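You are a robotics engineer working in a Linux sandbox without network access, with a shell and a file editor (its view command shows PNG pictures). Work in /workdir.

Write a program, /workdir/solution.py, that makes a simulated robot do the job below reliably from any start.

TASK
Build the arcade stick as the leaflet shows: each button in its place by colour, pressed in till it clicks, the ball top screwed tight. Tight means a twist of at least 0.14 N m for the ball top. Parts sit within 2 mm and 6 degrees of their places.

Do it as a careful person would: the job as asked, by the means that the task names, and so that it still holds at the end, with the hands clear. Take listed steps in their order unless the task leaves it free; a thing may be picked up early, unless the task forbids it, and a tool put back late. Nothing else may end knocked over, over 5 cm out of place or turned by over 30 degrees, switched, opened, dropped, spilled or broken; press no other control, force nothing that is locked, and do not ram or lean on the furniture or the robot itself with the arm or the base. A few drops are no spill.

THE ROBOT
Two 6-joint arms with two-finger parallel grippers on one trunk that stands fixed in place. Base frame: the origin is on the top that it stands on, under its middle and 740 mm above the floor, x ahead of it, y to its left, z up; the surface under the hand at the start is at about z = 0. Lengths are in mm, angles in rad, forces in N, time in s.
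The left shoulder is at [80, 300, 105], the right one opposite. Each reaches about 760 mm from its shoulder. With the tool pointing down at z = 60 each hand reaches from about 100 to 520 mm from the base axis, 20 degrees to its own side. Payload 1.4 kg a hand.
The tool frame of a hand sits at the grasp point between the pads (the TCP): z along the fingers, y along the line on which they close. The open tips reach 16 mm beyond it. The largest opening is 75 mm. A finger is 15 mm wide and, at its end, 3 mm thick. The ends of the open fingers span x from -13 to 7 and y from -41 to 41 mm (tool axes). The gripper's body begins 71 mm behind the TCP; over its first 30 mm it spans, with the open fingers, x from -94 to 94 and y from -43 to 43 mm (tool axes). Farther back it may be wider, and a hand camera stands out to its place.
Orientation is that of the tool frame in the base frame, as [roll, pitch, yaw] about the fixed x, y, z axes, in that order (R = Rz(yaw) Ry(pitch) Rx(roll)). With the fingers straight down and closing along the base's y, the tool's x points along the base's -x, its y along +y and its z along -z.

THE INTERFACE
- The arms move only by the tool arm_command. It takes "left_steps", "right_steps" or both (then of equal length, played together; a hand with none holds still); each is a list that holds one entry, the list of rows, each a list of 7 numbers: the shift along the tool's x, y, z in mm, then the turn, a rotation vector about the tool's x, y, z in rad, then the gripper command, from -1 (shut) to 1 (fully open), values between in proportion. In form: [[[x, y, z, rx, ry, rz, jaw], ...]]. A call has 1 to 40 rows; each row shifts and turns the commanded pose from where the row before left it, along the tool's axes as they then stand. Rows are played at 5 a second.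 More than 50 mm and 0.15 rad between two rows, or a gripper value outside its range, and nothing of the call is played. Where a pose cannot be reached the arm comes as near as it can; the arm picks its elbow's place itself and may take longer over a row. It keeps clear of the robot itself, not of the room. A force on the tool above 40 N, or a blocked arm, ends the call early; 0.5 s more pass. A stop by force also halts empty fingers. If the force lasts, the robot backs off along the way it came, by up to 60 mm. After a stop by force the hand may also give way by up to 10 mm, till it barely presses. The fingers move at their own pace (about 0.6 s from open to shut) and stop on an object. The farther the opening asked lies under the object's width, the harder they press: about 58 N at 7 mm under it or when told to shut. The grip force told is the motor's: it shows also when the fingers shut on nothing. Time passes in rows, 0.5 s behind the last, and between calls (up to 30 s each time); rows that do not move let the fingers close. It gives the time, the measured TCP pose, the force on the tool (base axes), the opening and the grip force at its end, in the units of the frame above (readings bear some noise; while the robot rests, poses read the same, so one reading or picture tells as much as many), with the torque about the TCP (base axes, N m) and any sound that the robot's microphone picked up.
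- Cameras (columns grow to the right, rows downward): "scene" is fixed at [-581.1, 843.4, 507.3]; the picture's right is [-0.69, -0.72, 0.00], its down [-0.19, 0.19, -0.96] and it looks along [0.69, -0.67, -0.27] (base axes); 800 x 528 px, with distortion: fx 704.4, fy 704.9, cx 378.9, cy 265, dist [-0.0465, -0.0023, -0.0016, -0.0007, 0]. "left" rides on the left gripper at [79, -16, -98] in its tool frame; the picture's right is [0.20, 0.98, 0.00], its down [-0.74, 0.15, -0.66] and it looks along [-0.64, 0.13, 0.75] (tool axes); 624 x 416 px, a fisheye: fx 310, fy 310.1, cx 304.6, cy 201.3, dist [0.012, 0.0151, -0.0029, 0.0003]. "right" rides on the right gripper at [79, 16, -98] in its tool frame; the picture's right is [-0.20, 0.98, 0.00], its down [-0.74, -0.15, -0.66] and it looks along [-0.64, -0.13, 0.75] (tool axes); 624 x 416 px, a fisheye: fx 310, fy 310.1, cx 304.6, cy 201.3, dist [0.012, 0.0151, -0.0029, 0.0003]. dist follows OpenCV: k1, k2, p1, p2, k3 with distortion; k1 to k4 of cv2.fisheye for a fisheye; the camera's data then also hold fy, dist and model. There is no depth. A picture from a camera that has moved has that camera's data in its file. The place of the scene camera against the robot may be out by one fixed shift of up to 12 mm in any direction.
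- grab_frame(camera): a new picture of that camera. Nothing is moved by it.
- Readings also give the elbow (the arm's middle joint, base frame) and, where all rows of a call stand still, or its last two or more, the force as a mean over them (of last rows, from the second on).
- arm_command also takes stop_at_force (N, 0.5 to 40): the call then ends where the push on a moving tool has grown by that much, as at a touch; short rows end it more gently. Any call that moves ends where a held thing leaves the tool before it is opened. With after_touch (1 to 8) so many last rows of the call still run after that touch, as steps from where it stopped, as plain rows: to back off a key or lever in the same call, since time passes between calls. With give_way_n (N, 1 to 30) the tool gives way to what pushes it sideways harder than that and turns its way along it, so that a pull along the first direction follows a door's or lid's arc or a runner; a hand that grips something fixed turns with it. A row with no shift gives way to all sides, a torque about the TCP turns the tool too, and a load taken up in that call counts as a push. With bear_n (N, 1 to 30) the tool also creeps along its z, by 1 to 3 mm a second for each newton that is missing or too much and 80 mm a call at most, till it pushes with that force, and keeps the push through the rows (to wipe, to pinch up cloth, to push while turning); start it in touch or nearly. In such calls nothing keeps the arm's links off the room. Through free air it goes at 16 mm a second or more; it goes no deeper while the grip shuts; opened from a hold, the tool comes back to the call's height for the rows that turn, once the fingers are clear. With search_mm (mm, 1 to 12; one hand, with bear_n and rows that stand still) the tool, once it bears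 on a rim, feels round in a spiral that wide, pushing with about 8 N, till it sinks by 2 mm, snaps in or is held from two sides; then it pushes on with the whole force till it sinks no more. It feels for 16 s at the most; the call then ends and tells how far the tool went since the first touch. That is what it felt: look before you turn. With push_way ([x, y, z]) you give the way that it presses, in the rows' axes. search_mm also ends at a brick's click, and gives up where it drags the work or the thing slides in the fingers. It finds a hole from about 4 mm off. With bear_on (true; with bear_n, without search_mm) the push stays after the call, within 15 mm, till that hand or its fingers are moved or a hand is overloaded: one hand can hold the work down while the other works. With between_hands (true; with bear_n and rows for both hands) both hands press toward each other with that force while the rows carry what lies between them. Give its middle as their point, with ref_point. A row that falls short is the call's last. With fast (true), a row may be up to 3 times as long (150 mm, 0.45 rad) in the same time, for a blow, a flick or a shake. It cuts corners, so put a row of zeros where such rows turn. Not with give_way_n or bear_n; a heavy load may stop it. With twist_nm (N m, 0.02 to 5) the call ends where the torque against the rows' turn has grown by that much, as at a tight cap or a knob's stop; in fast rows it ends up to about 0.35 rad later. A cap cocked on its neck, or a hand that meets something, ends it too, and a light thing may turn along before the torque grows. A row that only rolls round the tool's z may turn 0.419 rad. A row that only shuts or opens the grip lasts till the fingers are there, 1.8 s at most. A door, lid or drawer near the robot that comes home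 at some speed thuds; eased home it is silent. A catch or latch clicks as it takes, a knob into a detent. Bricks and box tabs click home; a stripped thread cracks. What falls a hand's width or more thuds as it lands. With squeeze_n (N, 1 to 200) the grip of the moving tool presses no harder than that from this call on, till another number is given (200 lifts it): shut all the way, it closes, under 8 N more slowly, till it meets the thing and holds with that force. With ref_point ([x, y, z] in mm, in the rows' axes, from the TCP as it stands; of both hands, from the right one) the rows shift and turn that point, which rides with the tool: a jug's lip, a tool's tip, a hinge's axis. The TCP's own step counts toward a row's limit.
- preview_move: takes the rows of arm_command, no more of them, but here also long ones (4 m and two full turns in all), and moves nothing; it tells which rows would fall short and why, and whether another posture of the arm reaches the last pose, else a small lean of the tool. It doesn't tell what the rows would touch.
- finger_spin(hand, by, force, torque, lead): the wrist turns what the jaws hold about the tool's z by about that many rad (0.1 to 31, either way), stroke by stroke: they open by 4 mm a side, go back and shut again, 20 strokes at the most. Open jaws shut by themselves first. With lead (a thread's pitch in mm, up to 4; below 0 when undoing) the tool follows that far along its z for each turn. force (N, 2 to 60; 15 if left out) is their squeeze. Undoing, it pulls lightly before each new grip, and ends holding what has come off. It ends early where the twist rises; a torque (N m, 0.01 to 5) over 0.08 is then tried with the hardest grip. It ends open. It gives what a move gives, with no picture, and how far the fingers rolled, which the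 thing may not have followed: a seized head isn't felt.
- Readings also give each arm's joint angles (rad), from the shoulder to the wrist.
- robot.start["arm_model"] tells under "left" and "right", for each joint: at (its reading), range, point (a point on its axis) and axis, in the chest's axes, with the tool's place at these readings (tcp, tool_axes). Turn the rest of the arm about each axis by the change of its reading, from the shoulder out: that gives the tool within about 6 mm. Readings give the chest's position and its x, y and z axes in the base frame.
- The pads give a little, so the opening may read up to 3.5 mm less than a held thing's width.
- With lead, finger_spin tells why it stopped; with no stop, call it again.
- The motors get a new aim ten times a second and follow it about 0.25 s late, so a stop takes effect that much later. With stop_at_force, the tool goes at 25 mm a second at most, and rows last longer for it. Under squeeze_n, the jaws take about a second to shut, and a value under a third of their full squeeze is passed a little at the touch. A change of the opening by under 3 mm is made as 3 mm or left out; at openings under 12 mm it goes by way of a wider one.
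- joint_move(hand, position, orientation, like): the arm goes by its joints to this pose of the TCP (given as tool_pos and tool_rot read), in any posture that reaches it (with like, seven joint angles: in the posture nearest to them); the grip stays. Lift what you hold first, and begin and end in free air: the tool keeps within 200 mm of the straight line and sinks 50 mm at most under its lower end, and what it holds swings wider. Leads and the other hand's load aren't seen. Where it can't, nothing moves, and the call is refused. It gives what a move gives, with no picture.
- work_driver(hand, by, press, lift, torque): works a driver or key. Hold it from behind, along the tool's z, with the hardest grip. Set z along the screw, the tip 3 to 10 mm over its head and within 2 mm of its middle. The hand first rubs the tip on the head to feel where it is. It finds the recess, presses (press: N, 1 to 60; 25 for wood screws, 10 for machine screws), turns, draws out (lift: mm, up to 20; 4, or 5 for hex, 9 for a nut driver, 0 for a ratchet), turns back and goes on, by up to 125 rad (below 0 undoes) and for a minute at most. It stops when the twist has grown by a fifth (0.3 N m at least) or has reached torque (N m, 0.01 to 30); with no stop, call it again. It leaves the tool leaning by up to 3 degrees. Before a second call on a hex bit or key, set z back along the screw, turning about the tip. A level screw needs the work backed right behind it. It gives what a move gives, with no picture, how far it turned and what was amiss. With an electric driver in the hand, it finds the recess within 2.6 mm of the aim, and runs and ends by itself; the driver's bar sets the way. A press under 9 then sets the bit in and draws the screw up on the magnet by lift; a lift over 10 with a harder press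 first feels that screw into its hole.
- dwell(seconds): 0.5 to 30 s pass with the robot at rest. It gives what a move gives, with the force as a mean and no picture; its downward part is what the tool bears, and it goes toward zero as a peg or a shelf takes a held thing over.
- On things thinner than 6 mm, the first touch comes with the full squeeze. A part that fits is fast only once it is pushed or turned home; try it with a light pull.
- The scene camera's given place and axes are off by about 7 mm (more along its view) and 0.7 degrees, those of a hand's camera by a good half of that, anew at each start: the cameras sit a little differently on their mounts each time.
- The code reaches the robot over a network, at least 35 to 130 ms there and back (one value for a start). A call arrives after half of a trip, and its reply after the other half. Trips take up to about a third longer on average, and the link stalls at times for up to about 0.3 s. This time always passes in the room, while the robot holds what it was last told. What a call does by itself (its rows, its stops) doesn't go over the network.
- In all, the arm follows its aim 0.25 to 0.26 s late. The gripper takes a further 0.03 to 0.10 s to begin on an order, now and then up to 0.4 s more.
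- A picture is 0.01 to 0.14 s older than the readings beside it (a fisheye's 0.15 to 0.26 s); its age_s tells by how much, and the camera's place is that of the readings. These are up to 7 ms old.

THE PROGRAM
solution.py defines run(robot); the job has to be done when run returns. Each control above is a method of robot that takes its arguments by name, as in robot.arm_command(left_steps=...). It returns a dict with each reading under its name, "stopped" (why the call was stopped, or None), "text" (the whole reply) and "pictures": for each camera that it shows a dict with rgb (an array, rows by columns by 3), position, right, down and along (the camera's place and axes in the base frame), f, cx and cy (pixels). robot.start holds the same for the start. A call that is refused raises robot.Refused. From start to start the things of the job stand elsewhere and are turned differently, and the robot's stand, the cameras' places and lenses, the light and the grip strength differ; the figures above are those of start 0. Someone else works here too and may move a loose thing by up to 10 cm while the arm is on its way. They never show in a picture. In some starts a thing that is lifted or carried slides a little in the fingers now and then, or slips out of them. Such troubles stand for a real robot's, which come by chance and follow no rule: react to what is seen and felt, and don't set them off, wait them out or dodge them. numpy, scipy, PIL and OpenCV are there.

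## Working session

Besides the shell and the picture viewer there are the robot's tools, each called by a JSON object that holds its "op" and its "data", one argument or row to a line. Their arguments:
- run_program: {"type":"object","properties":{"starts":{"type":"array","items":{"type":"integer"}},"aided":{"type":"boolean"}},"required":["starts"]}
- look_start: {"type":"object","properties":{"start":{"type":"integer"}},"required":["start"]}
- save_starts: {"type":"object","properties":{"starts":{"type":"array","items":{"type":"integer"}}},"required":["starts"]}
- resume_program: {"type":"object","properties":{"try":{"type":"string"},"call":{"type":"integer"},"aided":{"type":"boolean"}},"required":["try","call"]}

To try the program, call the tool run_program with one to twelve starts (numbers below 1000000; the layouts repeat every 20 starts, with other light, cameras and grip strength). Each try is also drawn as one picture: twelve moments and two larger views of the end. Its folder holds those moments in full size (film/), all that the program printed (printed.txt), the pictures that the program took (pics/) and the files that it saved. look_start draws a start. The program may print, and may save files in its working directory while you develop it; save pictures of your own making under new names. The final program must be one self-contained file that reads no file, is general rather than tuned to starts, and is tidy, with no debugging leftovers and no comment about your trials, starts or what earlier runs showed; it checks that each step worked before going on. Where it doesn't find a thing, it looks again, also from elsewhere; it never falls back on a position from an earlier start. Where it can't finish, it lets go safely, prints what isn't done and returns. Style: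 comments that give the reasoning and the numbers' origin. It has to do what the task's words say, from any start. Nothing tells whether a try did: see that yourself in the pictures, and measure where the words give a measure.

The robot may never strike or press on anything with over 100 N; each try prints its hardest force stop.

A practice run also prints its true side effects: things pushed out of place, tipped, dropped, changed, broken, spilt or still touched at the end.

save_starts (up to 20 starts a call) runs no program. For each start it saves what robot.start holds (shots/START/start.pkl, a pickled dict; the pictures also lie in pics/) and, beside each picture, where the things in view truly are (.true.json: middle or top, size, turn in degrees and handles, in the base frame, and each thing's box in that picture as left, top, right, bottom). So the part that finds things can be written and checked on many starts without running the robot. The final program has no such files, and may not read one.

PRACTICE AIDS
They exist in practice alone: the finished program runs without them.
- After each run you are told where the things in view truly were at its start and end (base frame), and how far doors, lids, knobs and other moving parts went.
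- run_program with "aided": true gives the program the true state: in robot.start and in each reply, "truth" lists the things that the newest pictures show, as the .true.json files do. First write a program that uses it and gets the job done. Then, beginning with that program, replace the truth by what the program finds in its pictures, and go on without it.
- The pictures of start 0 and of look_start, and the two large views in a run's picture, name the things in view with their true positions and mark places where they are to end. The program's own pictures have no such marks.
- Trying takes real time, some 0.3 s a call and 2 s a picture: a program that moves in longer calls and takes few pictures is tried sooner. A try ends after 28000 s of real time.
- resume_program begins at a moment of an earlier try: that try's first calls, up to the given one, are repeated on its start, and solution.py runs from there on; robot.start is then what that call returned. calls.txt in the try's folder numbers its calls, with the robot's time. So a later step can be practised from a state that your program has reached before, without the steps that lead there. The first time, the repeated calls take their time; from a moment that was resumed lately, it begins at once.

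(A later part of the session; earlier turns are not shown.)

{"op": "run_program", "data": {
  "starts": [312,313,314,315,316,317,318,319,320,321,322,323]
}}

```text
start 312: the program ran to its end; ended at 850 s after 522 calls; force stops 0; side effects: none; picture: runs/029_start312/film.png
truly, at the start (base frame, mm): shaft sleeve middle [478.0, 337.0, 17.0], turned 137.0 degrees; dust washer middle [245.0, 306.0, 12.0], turned -90.0 degrees; teal button middle [477.0, 284.0, 20.0], turned 167.0 degrees; yellow button middle [375.0, -219.0, 20.0], turned -16.0 degrees; red button middle [308.0, 303.0, 20.0], turned -45.0 degrees; purple button middle [320.0, -146.0, 20.0], turned -104.0 degrees; red button middle [435.0, -104.0, 20.0], turned -90.0 degrees; purple button middle [426.0, 396.0, 20.0], turned -42.0 degrees; yellow button middle [271.0, -200.0, 20.0], turned 143.0 degrees; teal button middle [365.0, 276.0, 20.0], turned -90.0 degrees; small white button middle [370.0, 359.0, 20.0], turned 108.0 degrees; small white button middle [516.0, -148.0, 16.0], turned -101.0 degrees; ball top middle [370.0, -104.0, 21.0], turned -90.0 degrees; arcade stick case middle [350.0, 86.0, 48.0], turned -90.0 degrees; arcade kit mat middle [350.0, 86.0, 7.0], turned -90.0 degrees; arcade stick leaflet middle [615.0, 119.0, 133.0], turned -89.0 degrees
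truly, at the end (base frame, mm): shaft sleeve middle [347.0, 174.0, 69.0], turned 82.0 degrees; dust washer middle [347.0, 174.0, 57.0], turned -120.0 degrees; teal button middle [319.0, -21.0, 48.0], turned 166.0 degrees; yellow button middle [367.0, 53.0, 48.0], turned 15.0 degrees; red button middle [313.0, 90.0, 48.0], turned -120.0 degrees; purple button middle [360.0, -21.0, 48.0], turned -88.0 degrees; red button middle [367.0, 16.0, 48.0], turned -135.0 degrees; purple button middle [326.0, 53.0, 48.0], turned -102.0 degrees; yellow button middle [326.0, 16.0, 48.0], turned 158.0 degrees; teal button middle [354.0, 90.0, 48.0], turned -105.0 degrees; small white button middle [416.0, 70.0, 48.0], turned 63.0 degrees; small white button middle [416.0, 108.0, 48.0], turned -72.0 degrees; ball top middle [346.0, 174.0, 99.0], turned -59.0 degrees; microfibre cloth middle [335.0, 562.0, 15.0], its own corners [[419.0, 530.0, 9.0], [357.0, 585.0, 1.0], [215.0, 610.0, 1.0], [357.0, 459.0, 1.0]], 26% lying open; arcade stick case middle [350.0, 86.0, 48.0], turned -90.0 degrees; arcade kit mat middle [350.0, 86.0, 7.0], turned -90.0 degrees
The arcade stick is built.

start 313: the program ran to its end; ended at 904 s after 556 calls; force stops 0; side effects: none; picture: runs/029_start313/film.png
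truly, at the start (base frame, mm): shaft sleeve middle [324.0, 203.0, 17.0], turned 26.0 degrees; dust washer middle [245.0, 256.0, 12.0], turned -90.0 degrees; teal button middle [430.0, 226.0, 20.0], turned -90.0 degrees; yellow button middle [370.0, -219.0, 20.0], turned -90.0 degrees; red button middle [261.0, 331.0, 20.0], turned 11.0 degrees; purple button middle [305.0, -154.0, 20.0], turned -90.0 degrees; red button middle [435.0, -154.0, 20.0], turned -90.0 degrees; purple button middle [468.0, 304.0, 20.0], turned -100.0 degrees; yellow button middle [249.0, -248.0, 20.0], turned -90.0 degrees; teal button middle [365.0, 226.0, 20.0], turned -90.0 degrees; small white button middle [370.0, 320.0, 20.0], turned -17.0 degrees; small white button middle [421.0, -248.0, 20.0], turned 87.0 degrees; ball top middle [370.0, -154.0, 21.0], turned -90.0 degrees; microfibre cloth middle [335.0, 512.0, 15.0], its own corners [[419.0, 480.0, 9.0], [357.0, 535.0, 1.0], [215.0, 560.0, 1.0], [357.0, 409.0, 1.0]], 26% lying open; arcade stick case middle [350.0, 36.0, 48.0], turned -90.0 degrees; arcade kit mat middle [350.0, 36.0, 7.0], turned -90.0 degrees
truly, at the end (base frame, mm): shaft sleeve middle [346.0, 124.0, 69.0], turned -23.0 degrees; dust washer middle [346.0, 124.0, 57.0], turned -119.0 degrees; teal button middle [319.0, -71.0, 48.0], turned -134.0 degrees; yellow button middle [367.0, 3.0, 48.0], turned -60.0 degrees; red button middle [367.0, -34.0, 48.0], turned -65.0 degrees; purple button middle [326.0, 3.0, 48.0], turned -135.0 degrees; red button middle [313.0, 40.0, 48.0], turned -44.0 degrees; purple button middle [360.0, -71.0, 48.0], turned -144.0 degrees; yellow button middle [326.0, -34.0, 48.0], turned -45.0 degrees; teal button middle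 [354.0, 40.0, 48.0], turned -135.0 degrees; small white button middle [416.0, 58.0, 48.0], turned -47.0 degrees; small white button middle [416.0, 20.0, 48.0], turned 117.0 degrees; ball top middle [346.0, 124.0, 99.0], turned -90.0 degrees; microfibre cloth middle [335.0, 512.0, 15.0], its own corners [[419.0, 480.0, 9.0], [357.0, 535.0, 1.0], [215.0, 560.0, 1.0], [357.0, 409.0, 1.0]], 26% lying open; arcade stick case middle [350.0, 36.0, 48.0], turned -90.0 degrees; arcade kit mat middle [350.0, 36.0, 7.0], turned -90.0 degrees
shaft sleeve: the left arm stopped: stopped in row 5 (left hand): the held thing left the tool; the commanded pose is now the measured one; trying again
The arcade stick is built.

start 314: the program ran to its end; ended at 915 s after 527 calls; force stops 0; side effects: none; picture: runs/029_start314/film.png
truly, at the start (base frame, mm): shaft sleeve middle [144.0, 235.0, 6.0], turned 85.0 degrees; dust washer middle [195.0, 206.0, 12.0], turned -90.0 degrees; teal button middle [446.0, 197.0, 19.0], turned -97.0 degrees; yellow button middle [313.0, -285.0, 20.0], turned 43.0 degrees; red button middle [272.0, 251.0, 20.0], turned 56.0 degrees; purple button middle [257.0, -221.0, 20.0], turned 71.0 degrees; red button middle [430.0, -157.0, 20.0], turned -121.0 degrees; purple button middle [434.0, 288.0, 20.0], turned 162.0 degrees; yellow button middle [222.0, -311.0, 20.0], turned -64.0 degrees; teal button middle [325.0, 205.0, 20.0], turned 5.0 degrees; small white button middle [347.0, 304.0, 20.0], turned -153.0 degrees; small white button middle [431.0, -314.0, 20.0], turned 47.0 degrees; ball top middle [320.0, -204.0, 21.0], turned -90.0 degrees; microfibre cloth middle [285.0, 462.0, 15.0], its own corners [[369.0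, 430.0, 9.0], [307.0, 485.0, 1.0], [165.0, 510.0, 1.0], [307.0, 359.0, 1.0]], 26% lying open; arcade stick case middle [300.0, -14.0, 48.0], turned -90.0 degrees; arcade kit mat middle [300.0, -14.0, 7.0], turned -90.0 degrees
truly, at the end (base frame, mm): shaft sleeve middle [297.0, 74.0, 69.0], turned -97.0 degrees; dust washer middle [298.0, 74.0, 57.0], turned -120.0 degrees; teal button middle [269.0, -121.0, 48.0], turned -157.0 degrees; yellow button middle [318.0, -47.0, 48.0], turned 88.0 degrees; red button middle [264.0, -10.0, 48.0], turned 10.0 degrees; purple button middle [310.0, -121.0, 48.0], turned 87.0 degrees; red button middle [318.0, -84.0, 48.0], turned -46.0 degrees; purple button middle [277.0, -47.0, 48.0], turned 102.0 degrees; yellow button middle [277.0, -84.0, 48.0], turned 26.0 degrees; teal button middle [305.0, -10.0, 48.0], turned -40.0 degrees; small white button middle [367.0, -30.0, 48.0], turned 162.0 degrees; small white button middle [367.0, 8.0, 48.0], turned 92.0 degrees; ball top middle [297.0, 74.0, 99.0], turned -120.0 degrees; microfibre cloth middle [285.0, 462.0, 15.0], its own corners [[369.0, 430.0, 9.0], [307.0, 485.0, 1.0], [165.0, 510.0, 1.0], [307.0, 359.0, 1.0]], 26% lying open; arcade stick case middle [301.0, -14.0, 48.0], turned -90.0 degrees
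The arcade stick is built.

start 315: the program ran to its end; ended at 849 s after 529 calls; force stops 0; side effects: none; picture: runs/029_start315/film.png
truly, at the start (base frame, mm): shaft sleeve middle [274.0, 277.0, 17.0], turned 73.0 degrees; dust washer middle [195.0, 306.0, 12.0], turned -90.0 degrees; teal button middle [380.0, 276.0, 20.0], turned -90.0 degrees; yellow button middle [335.0, -170.0, 20.0], turned -128.0 degrees; red button middle [185.0, 359.0, 20.0], turned -29.0 degrees; purple button middle [171.0, -41.0, 20.0], turned -86.0 degrees; red button middle [408.0, -106.0, 20.0], turned 0.0 degrees; purple button middle [410.0, 380.0, 20.0], turned -26.0 degrees; yellow button middle [234.0, -202.0, 20.0], turned -173.0 degrees; teal button middle [315.0, 276.0, 20.0], turned -90.0 degrees; small white button middle [320.0, 341.0, 20.0], turned -90.0 degrees; small white button middle [350.0, -229.0, 20.0], turned -169.0 degrees; ball top middle [320.0, -104.0, 21.0], turned -90.0 degrees; arcade stick case middle [300.0, 86.0, 48.0], turned -90.0 degrees; arcade kit mat middle [300.0, 86.0, 7.0], turned -90.0 degrees; microfibre cloth middle [285.0, 562.0, 15.0], its own corners [[369.0, 530.0, 9.0], [307.0, 585.0, 1.0], [165.0, 610.0, 1.0], [307.0, 459.0, 1.0]], 26% lying open
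truly, at the end (base frame, mm): shaft sleeve middle [297.0, 174.0, 69.0], turned 27.0 degrees; dust washer middle [297.0, 174.0, 57.0], turned -165.0 degrees; teal button middle [269.0, -21.0, 48.0], turned -134.0 degrees; yellow button middle [317.0, 53.0, 48.0], turned -98.0 degrees; red button middle [263.0, 90.0, 48.0], turned -102.0 degrees; purple button middle [276.0, 53.0, 48.0], turned -131.0 degrees; red button middle [317.0, 16.0, 48.0], turned 15.0 degrees; purple button middle [310.0, -21.0, 48.0], turned -102.0 degrees; yellow button middle [276.0, 16.0, 48.0], turned -127.0 degrees; teal button middle [304.0, 90.0, 48.0], turned -119.0 degrees; small white button middle [366.0, 70.0, 48.0], turned -149.0 degrees; small white button middle [366.0, 108.0, 48.0], turned -124.0 degrees; ball top middle [296.0, 174.0, 99.0], turned -60.0 degrees; microfibre cloth middle [285.0, 562.0, 15.0], its own corners [[369.0, 530.0, 9.0], [307.0, 585.0, 1.0], [165.0, 610.0, 1.0], [307.0, 459.0, 1.0]], 26% lying open; arcade stick case middle [300.0, 86.0, 48.0], turned -90.0 degrees; arcade kit mat middle [300.0, 86.0, 7.0], turned -90.0 degrees
The arcade stick is built.

start 316: the program ran to its end; ended at 857 s after 516 calls; force stops 0; side effects: none; picture: runs/029_start316/film.png
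truly, at the start (base frame, mm): shaft sleeve middle [163.0, -56.0, 17.0], turned -159.0 degrees; dust washer middle [195.0, 256.0, 12.0], turned -90.0 degrees; teal button middle [380.0, 226.0, 20.0], turned -90.0 degrees; yellow button middle [322.0, -264.0, 20.0], turned 34.0 degrees; red button middle [255.0, 291.0, 20.0], turned -90.0 degrees; purple button middle [266.0, -165.0, 20.0], turned -72.0 degrees; red button middle [404.0, -163.0, 20.0], turned -163.0 degrees; purple button middle [382.0, 320.0, 20.0], turned 98.0 degrees; yellow button middle [188.0, -201.0, 20.0], turned -122.0 degrees; teal button middle [315.0, 226.0, 20.0], turned -90.0 degrees; small white button middle [329.0, 319.0, 20.0], turned 22.0 degrees; small white button middle [480.0, -317.0, 16.0], turned -165.0 degrees; ball top middle [320.0, -154.0, 21.0], turned -90.0 degrees; microfibre cloth middle [285.0, 512.0, 15.0], its own corners [[369.0, 480.0, 9.0], [307.0, 535.0, 1.0], [165.0, 560.0, 1.0], [307.0, 409.0, 1.0]], 26% lying open; arcade stick case middle [300.0, 36.0, 48.0], turned -90.0 degrees; arcade kit mat middle [300.0, 36.0, 7.0], turned -90.0 degrees
truly, at the end (base frame, mm): shaft sleeve middle [296.0, 124.0, 69.0], turned -111.0 degrees; dust washer middle [297.0, 124.0, 57.0], turned -149.0 degrees; teal button middle [269.0, -71.0, 48.0], turned -135.0 degrees; yellow button middle [317.0, 3.0, 48.0], turned 65.0 degrees; red button middle [317.0, -34.0, 48.0], turned -150.0 degrees; purple button middle [276.0, 3.0, 48.0], turned -42.0 degrees; red button middle [263.0, 40.0, 48.0], turned -132.0 degrees; purple button middle [310.0, -71.0, 48.0], turned 38.0 degrees; yellow button middle [276.0, -34.0, 48.0], turned -76.0 degrees; teal button middle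 [304.0, 40.0, 48.0], turned -135.0 degrees; small white button middle [366.0, 20.0, 48.0], turned -64.0 degrees; small white button middle [366.0, 58.0, 48.0], turned -120.0 degrees; ball top middle [296.0, 124.0, 99.0], turned -45.0 degrees; microfibre cloth middle [285.0, 512.0, 15.0], its own corners [[369.0, 480.0, 9.0], [307.0, 535.0, 1.0], [165.0, 560.0, 1.0], [307.0, 409.0, 1.0]], 26% lying open; arcade stick case middle [300.0, 36.0, 48.0], turned -90.0 degrees; arcade kit mat middle [300.0, 36.0, 7.0], turned -90.0 degrees
The arcade stick is built.

start 317: the program ran to its end; ended at 844 s after 521 calls; force stops 0; side effects: none; picture: runs/029_start317/film.png
truly, at the start (base frame, mm): shaft sleeve middle [399.0, 339.0, 17.0], turned 31.0 degrees; dust washer middle [245.0, 256.0, 12.0], turned -90.0 degrees; teal button middle [430.0, 226.0, 20.0], turned -90.0 degrees; yellow button middle [366.0, -265.0, 20.0], turned 79.0 degrees; red button middle [303.0, 328.0, 20.0], turned 157.0 degrees; purple button middle [305.0, -154.0, 20.0], turned -90.0 degrees; red button middle [453.0, -163.0, 20.0], turned 171.0 degrees; purple button middle [477.0, 322.0, 20.0], turned 20.0 degrees; yellow button middle [274.0, -247.0, 20.0], turned 135.0 degrees; teal button middle [365.0, 226.0, 20.0], turned -90.0 degrees; small white button middle [370.0, 291.0, 20.0], turned -90.0 degrees; small white button middle [470.0, -244.0, 20.0], turned -162.0 degrees; ball top middle [370.0, -154.0, 21.0], turned -90.0 degrees; microfibre cloth middle [335.0, 512.0, 15.0], its own corners [[419.0, 480.0, 9.0], [357.0, 535.0, 1.0], [215.0, 560.0, 1.0], [357.0, 409.0, 1.0]], 26% lying open; arcade stick case middle [350.0, 36.0, 48.0], turned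 -90.0 degrees; arcade kit mat middle [350.0, 36.0, 7.0], turned -90.0 degrees
truly, at the end (base frame, mm): shaft sleeve middle [347.0, 124.0, 69.0], turned 1.0 degrees; dust washer middle [347.0, 124.0, 57.0], turned -100.0 degrees; teal button middle [319.0, -71.0, 48.0], turned -134.0 degrees; yellow button middle [326.0, -34.0, 48.0], turned 125.0 degrees; red button middle [313.0, 40.0, 48.0], turned 112.0 degrees; purple button middle [326.0, 3.0, 48.0], turned -120.0 degrees; red button middle [367.0, -34.0, 48.0], turned -159.0 degrees; purple button middle [360.0, -71.0, 48.0], turned -24.0 degrees; yellow button middle [367.0, 3.0, 48.0], turned 166.0 degrees; teal button middle [354.0, 40.0, 48.0], turned -120.0 degrees; small white button middle [416.0, 58.0, 48.0], turned -120.0 degrees; small white button middle [416.0, 20.0, 48.0], turned -134.0 degrees; ball top middle [347.0, 124.0, 99.0], turned -45.0 degrees; microfibre cloth middle [335.0, 512.0, 15.0], its own corners [[419.0, 480.0, 9.0], [357.0, 535.0, 1.0], [215.0, 560.0, 1.0], [357.0, 409.0, 1.0]], 26% lying open; arcade stick case middle [350.0, 36.0, 48.0], turned -90.0 degrees; arcade kit mat middle [350.0, 36.0, 7.0], turned -90.0 degrees
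The arcade stick is built.

start 318: the program ran to its end; ended at 878 s after 531 calls; force stops 0; side effects: none; picture: runs/029_start318/film.png
truly, at the start (base frame, mm): shaft sleeve middle [437.0, 317.0, 17.0], turned 147.0 degrees; dust washer middle [245.0, 256.0, 12.0], turned -90.0 degrees; teal button middle [497.0, 187.0, 19.0], turned -80.0 degrees; yellow button middle [370.0, -219.0, 20.0], turned -90.0 degrees; red button middle [339.0, 301.0, 20.0], turned 24.0 degrees; purple button middle [205.0, -129.0, 19.0], turned -125.0 degrees; red button middle [435.0, -154.0, 20.0], turned -90.0 degrees; purple button middle [453.0, 270.0, 20.0], turned 17.0 degrees; yellow button middle [217.0, -264.0, 20.0], turned 82.0 degrees; teal button middle [365.0, 226.0, 20.0], turned -90.0 degrees; small white button middle [387.0, 292.0, 20.0], turned -3.0 degrees; small white button middle [435.0, -219.0, 20.0], turned -90.0 degrees; ball top middle [370.0, -154.0, 21.0], turned -90.0 degrees; microfibre cloth middle [335.0, 512.0, 15.0], its own corners [[419.0, 480.0, 9.0], [357.0, 535.0, 1.0], [215.0, 560.0, 1.0], [357.0, 409.0, 1.0]], 26% lying open; arcade stick case middle [350.0, 36.0, 48.0], turned -90.0 degrees; arcade kit mat middle [350.0, 36.0, 7.0], turned -90.0 degrees
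truly, at the end (base frame, mm): shaft sleeve middle [347.0, 124.0, 69.0], turned 118.0 degrees; dust washer middle [347.0, 124.0, 57.0], turned -105.0 degrees; teal button middle [319.0, -71.0, 48.0], turned -140.0 degrees; yellow button middle [367.0, 3.0, 48.0], turned -60.0 degrees; red button middle [313.0, 40.0, 48.0], turned 3.0 degrees; purple button middle [360.0, -71.0, 48.0], turned -111.0 degrees; red button middle [367.0, -34.0, 48.0], turned -60.0 degrees; purple button middle [326.0, 3.0, 48.0], turned 2.0 degrees; yellow button middle [326.0, -34.0, 48.0], turned 157.0 degrees; teal button middle [354.0, 40.0, 48.0], turned -120.0 degrees; small white button middle [417.0, 58.0, 48.0], turned -33.0 degrees; small white button middle [416.0, 20.0, 48.0], turned -60.0 degrees; ball top middle [347.0, 124.0, 99.0], turned -105.0 degrees; microfibre cloth middle [335.0, 512.0, 15.0], its own corners [[419.0, 480.0, 9.0], [357.0, 535.0, 1.0], [215.0, 560.0, 1.0], [357.0, 409.0, 1.0]], 26% lying open; arcade stick case middle [350.0, 36.0, 48.0], turned -90.0 degrees; arcade kit mat middle [350.0, 36.0, 7.0], turned -90.0 degrees
The arcade stick is built.

start 319: the program ran to its end; ended at 873 s after 545 calls; force stops 0; side effects: none; picture: runs/029_start319/film.png
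truly, at the start (base frame, mm): shaft sleeve middle [237.0, 165.0, 17.0], turned -77.0 degrees; dust washer middle [245.0, 206.0, 12.0], turned -90.0 degrees; teal button middle [430.0, 176.0, 20.0], turned -90.0 degrees; yellow button middle [370.0, -269.0, 20.0], turned -90.0 degrees; red button middle [298.0, 312.0, 19.0], turned 97.0 degrees; purple button middle [222.0, -154.0, 20.0], turned 105.0 degrees; red button middle [435.0, -204.0, 20.0], turned -90.0 degrees; purple button middle [499.0, 240.0, 18.0], turned 93.0 degrees; yellow button middle [218.0, -245.0, 20.0], turned 179.0 degrees; teal button middle [365.0, 190.0, 20.0], turned -118.0 degrees; small white button middle [383.0, 285.0, 20.0], turned 142.0 degrees; small white button middle [422.0, -308.0, 20.0], turned 152.0 degrees; ball top middle [370.0, -204.0, 21.0], turned -90.0 degrees; microfibre cloth middle [335.0, 462.0, 15.0], its own corners [[419.0, 430.0, 9.0], [357.0, 485.0, 1.0], [215.0, 510.0, 1.0], [357.0, 359.0, 1.0]], 26% lying open; arcade stick case middle [350.0, -14.0, 48.0], turned -90.0 degrees; arcade kit mat middle [350.0, -14.0, 7.0], turned -90.0 degrees
truly, at the end (base frame, mm): shaft sleeve middle [346.0, 74.0, 69.0], turned 8.0 degrees; dust washer middle [347.0, 74.0, 57.0], turned -135.0 degrees; teal button middle [354.0, -10.0, 48.0], turned -120.0 degrees; yellow button middle [367.0, -47.0, 48.0], turned -45.0 degrees; red button middle [367.0, -84.0, 48.0], turned -23.0 degrees; purple button middle [360.0, -121.0, 48.0], turned 120.0 degrees; red button middle [313.0, -10.0, 48.0], turned -60.0 degrees; purple button middle [326.0, -47.0, 48.0], turned 47.0 degrees; yellow button middle [326.0, -84.0, 48.0], turned -122.0 degrees; teal button middle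 [319.0, -121.0, 48.0], turned -162.0 degrees; small white button middle [416.0, 8.0, 48.0], turned 167.0 degrees; small white button middle [416.0, -30.0, 48.0], turned -178.0 degrees; ball top middle [346.0, 74.0, 99.0], turned -120.0 degrees; microfibre cloth middle [335.0, 462.0, 15.0], its own corners [[419.0, 430.0, 9.0], [357.0, 485.0, 1.0], [215.0, 510.0, 1.0], [357.0, 359.0, 1.0]], 26% lying open; arcade stick case middle [350.0, -14.0, 48.0], turned -90.0 degrees
The arcade stick is built.

start 320: the program ran to its end; ended at 909 s after 534 calls; force stops 0; side effects: none; picture: runs/029_start320/film.png
truly, at the start (base frame, mm): shaft sleeve middle [196.0, 156.0, 6.0], turned 91.0 degrees; dust washer middle [245.0, 206.0, 12.0], turned -90.0 degrees; teal button middle [497.0, 108.0, 19.0], turned -38.0 degrees; yellow button middle [379.0, -302.0, 20.0], turned 8.0 degrees; red button middle [320.0, 256.0, 20.0], turned 73.0 degrees; purple button middle [305.0, -204.0, 20.0], turned -90.0 degrees; red button middle [451.0, -229.0, 20.0], turned -147.0 degrees; purple button middle [488.0, 242.0, 20.0], turned 60.0 degrees; yellow button middle [240.0, -348.0, 18.0], turned -6.0 degrees; teal button middle [403.0, 187.0, 20.0], turned 64.0 degrees; small white button middle [388.0, 244.0, 20.0], turned -18.0 degrees; small white button middle [547.0, -372.0, 16.0], turned -42.0 degrees; ball top middle [370.0, -204.0, 21.0], turned -90.0 degrees; microfibre cloth middle [335.0, 462.0, 15.0], its own corners [[419.0, 430.0, 9.0], [357.0, 485.0, 1.0], [215.0, 510.0, 1.0], [357.0, 359.0, 1.0]], 26% lying open; arcade stick case middle [350.0, -14.0, 48.0], turned -90.0 degrees; arcade kit mat middle [350.0, -14.0, 7.0], turned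 -90.0 degrees
truly, at the end (base frame, mm): shaft sleeve middle [346.0, 74.0, 69.0], turned -131.0 degrees; dust washer middle [346.0, 74.0, 57.0], turned -81.0 degrees; teal button middle [319.0, -121.0, 48.0], turned -121.0 degrees; yellow button middle [367.0, -47.0, 48.0], turned 53.0 degrees; red button middle [367.0, -84.0, 48.0], turned 43.0 degrees; purple button middle [326.0, -47.0, 48.0], turned -120.0 degrees; red button middle [313.0, -10.0, 48.0], turned -117.0 degrees; purple button middle [360.0, -121.0, 48.0], turned 15.0 degrees; yellow button middle [326.0, -84.0, 48.0], turned 101.0 degrees; teal button middle [354.0, -10.0, 48.0], turned 36.0 degrees; small white button middle [416.0, -30.0, 48.0], turned -48.0 degrees; small white button middle [416.0, 8.0, 48.0], turned 17.0 degrees; ball top middle [346.0, 74.0, 99.0], turned -150.0 degrees; microfibre cloth middle [335.0, 462.0, 15.0], its own corners [[419.0, 430.0, 9.0], [357.0, 485.0, 1.0], [215.0, 510.0, 1.0], [357.0, 359.0, 1.0]], 26% lying open; arcade stick case middle [350.0, -14.0, 48.0], turned -90.0 degrees
The arcade stick is built.

start 321: the program ran to its end; ended at 847 s after 530 calls; force stops 0; side effects: none; picture: runs/029_start321/film.png
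truly, at the start (base frame, mm): shaft sleeve middle [386.0, 276.0, 17.0], turned -178.0 degrees; dust washer middle [245.0, 206.0, 12.0], turned -90.0 degrees; teal button middle [430.0, 176.0, 20.0], turned -90.0 degrees; yellow button middle [390.0, -298.0, 20.0], turned 45.0 degrees; red button middle [276.0, 310.0, 19.0], turned 74.0 degrees; purple button middle [305.0, -204.0, 20.0], turned -90.0 degrees; red button middle [483.0, -193.0, 20.0], turned -102.0 degrees; purple button middle [484.0, 312.0, 19.0], turned -74.0 degrees; yellow button middle [289.0, -273.0, 20.0], turned -135.0 degrees; teal button middle [363.0, 185.0, 20.0], turned 14.0 degrees; small white button middle [403.0, 240.0, 20.0], turned -20.0 degrees; small white button middle [530.0, -286.0, 16.0], turned 120.0 degrees; ball top middle [370.0, -204.0, 21.0], turned -90.0 degrees; microfibre cloth middle [335.0, 462.0, 15.0], its own corners [[419.0, 430.0, 9.0], [357.0, 485.0, 1.0], [215.0, 510.0, 1.0], [357.0, 359.0, 1.0]], 26% lying open; arcade stick case middle [350.0, -14.0, 48.0], turned -90.0 degrees; arcade kit mat middle [350.0, -14.0, 7.0], turned -90.0 degrees
truly, at the end (base frame, mm): shaft sleeve middle [346.0, 74.0, 69.0], turned 133.0 degrees; dust washer middle [346.0, 74.0, 57.0], turned -99.0 degrees; teal button middle [354.0, -10.0, 48.0], turned -61.0 degrees; yellow button middle [367.0, -47.0, 48.0], turned 90.0 degrees; red button middle [367.0, -84.0, 48.0], turned -46.0 degrees; purple button middle [360.0, -121.0, 48.0], turned -75.0 degrees; red button middle [313.0, -10.0, 48.0], turned -88.0 degrees; purple button middle [326.0, -47.0, 48.0], turned -60.0 degrees; yellow button middle [326.0, -84.0, 48.0], turned -90.0 degrees; teal button middle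 [319.0, -121.0, 48.0], turned -31.0 degrees; small white button middle [416.0, 8.0, 48.0], turned -35.0 degrees; small white button middle [416.0, -30.0, 48.0], turned 151.0 degrees; ball top middle [347.0, 74.0, 99.0], turned -135.0 degrees; microfibre cloth middle [335.0, 462.0, 15.0], its own corners [[419.0, 430.0, 9.0], [357.0, 485.0, 1.0], [215.0, 510.0, 1.0], [357.0, 359.0, 1.0]], 26% lying open; arcade stick case middle [350.0, -14.0, 48.0], turned -90.0 degrees
The arcade stick is built.

start 322: the program ran to its end; ended at 839 s after 518 calls; force stops 0; side effects: none; picture: runs/029_start322/film.png
truly, at the start (base frame, mm): shaft sleeve middle [390.0, 286.0, 17.0], turned -42.0 degrees; dust washer middle [245.0, 206.0, 12.0], turned -90.0 degrees; teal button middle [476.0, 186.0, 20.0], turned 40.0 degrees; yellow button middle [357.0, -311.0, 20.0], turned -76.0 degrees; red button middle [304.0, 314.0, 18.0], turned 28.0 degrees; purple button middle [313.0, -204.0, 20.0], turned -94.0 degrees; red button middle [428.0, -222.0, 20.0], turned -112.0 degrees; purple button middle [486.0, 274.0, 20.0], turned -99.0 degrees; yellow button middle [228.0, -301.0, 20.0], turned -146.0 degrees; teal button middle [345.0, 187.0, 20.0], turned 47.0 degrees; small white button middle [370.0, 241.0, 20.0], turned -90.0 degrees; small white button middle [447.0, -292.0, 20.0], turned 114.0 degrees; ball top middle [370.0, -204.0, 21.0], turned -90.0 degrees; microfibre cloth middle [335.0, 462.0, 15.0], its own corners [[419.0, 430.0, 9.0], [357.0, 485.0, 1.0], [215.0, 510.0, 1.0], [357.0, 359.0, 1.0]], 26% lying open; arcade stick case middle [350.0, -14.0, 48.0], turned -90.0 degrees; arcade kit mat middle [350.0, -14.0, 7.0],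 turned -90.0 degrees
truly, at the end (base frame, mm): shaft sleeve middle [347.0, 74.0, 69.0], turned -99.0 degrees; dust washer middle [347.0, 75.0, 57.0], turned -61.0 degrees; teal button middle [319.0, -121.0, 48.0], turned -4.0 degrees; yellow button middle [367.0, -47.0, 48.0], turned -31.0 degrees; red button middle [313.0, -10.0, 48.0], turned -91.0 degrees; purple button middle [360.0, -121.0, 48.0], turned -154.0 degrees; red button middle [367.0, -84.0, 48.0], turned -97.0 degrees; purple button middle [326.0, -47.0, 48.0], turned -143.0 degrees; yellow button middle [326.0, -84.0, 48.0], turned -71.0 degrees; teal button middle [354.0, -10.0, 48.0], turned 17.0 degrees; small white button middle [416.0, 8.0, 48.0], turned -120.0 degrees; small white button middle [416.0, -30.0, 48.0], turned 144.0 degrees; ball top middle [346.0, 74.0, 99.0], turned -135.0 degrees; microfibre cloth middle [335.0, 462.0, 15.0], its own corners [[419.0, 430.0, 9.0], [357.0, 485.0, 1.0], [215.0, 510.0, 1.0], [357.0, 359.0, 1.0]], 26% lying open; arcade stick case middle [350.0, -14.0, 48.0], turned -90.0 degrees
The arcade stick is built.

start 323: the program ran to its end; ended at 859 s after 532 calls; force stops 0; side effects: none; picture: runs/029_start323/film.png
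truly, at the start (base frame, mm): shaft sleeve middle [268.0, 123.0, 17.0], turned -63.0 degrees; dust washer middle [195.0, 156.0, 12.0], turned -90.0 degrees; teal button middle [415.0, 122.0, 20.0], turned 44.0 degrees; yellow button middle [320.0, -319.0, 20.0], turned -90.0 degrees; red button middle [257.0, 273.0, 16.0], turned -3.0 degrees; purple button middle [152.0, -222.0, 18.0], turned -131.0 degrees; red button middle [385.0, -254.0, 20.0], turned -90.0 degrees; purple button middle [427.0, 189.0, 20.0], turned -28.0 degrees; yellow button middle [226.0, -331.0, 20.0], turned -57.0 degrees; teal button middle [315.0, 126.0, 20.0], turned -90.0 degrees; small white button middle [329.0, 210.0, 20.0], turned -23.0 degrees; small white button middle [396.0, -327.0, 20.0], turned 16.0 degrees; ball top middle [320.0, -254.0, 21.0], turned -90.0 degrees; microfibre cloth middle [285.0, 412.0, 15.0], its own corners [[369.0, 380.0, 9.0], [307.0, 435.0, 1.0], [165.0, 460.0, 1.0], [307.0, 309.0, 1.0]], 26% lying open; arcade stick case middle [300.0, -64.0, 48.0], turned -90.0 degrees; arcade stick leaflet middle [562.0, -69.0, 133.0], turned -90.0 degrees
truly, at the end (base frame, mm): shaft sleeve middle [297.0, 24.0, 69.0], turned -90.0 degrees; dust washer middle [297.0, 24.0, 57.0], turned -105.0 degrees; teal button middle [269.0, -171.0, 48.0], turned 14.0 degrees; yellow button middle [318.0, -97.0, 48.0], turned -60.0 degrees; red button middle [264.0, -60.0, 48.0], turned 12.0 degrees; purple button middle [277.0, -97.0, 48.0], turned 0.0 degrees; red button middle [318.0, -134.0, 48.0], turned -75.0 degrees; purple button middle [310.0, -171.0, 48.0], turned -73.0 degrees; yellow button middle [277.0, -134.0, 48.0], turned 18.0 degrees; teal button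 middle [305.0, -60.0, 48.0], turned -134.0 degrees; small white button middle [367.0, -42.0, 48.0], turned -53.0 degrees; small white button middle [367.0, -80.0, 48.0], turned 45.0 degrees; ball top middle [297.0, 24.0, 99.0], turned 15.0 degrees; microfibre cloth middle [285.0, 412.0, 15.0], its own corners [[369.0, 380.0, 9.0], [307.0, 435.0, 1.0], [165.0, 460.0, 1.0], [307.0, 309.0, 1.0]], 26% lying open; arcade stick case middle [301.0, -64.0, 48.0], turned -90.0 degrees; arcade kit mat middle [300.0, -64.0, 7.0], turned -90.0 degrees
The arcade stick is built.
```

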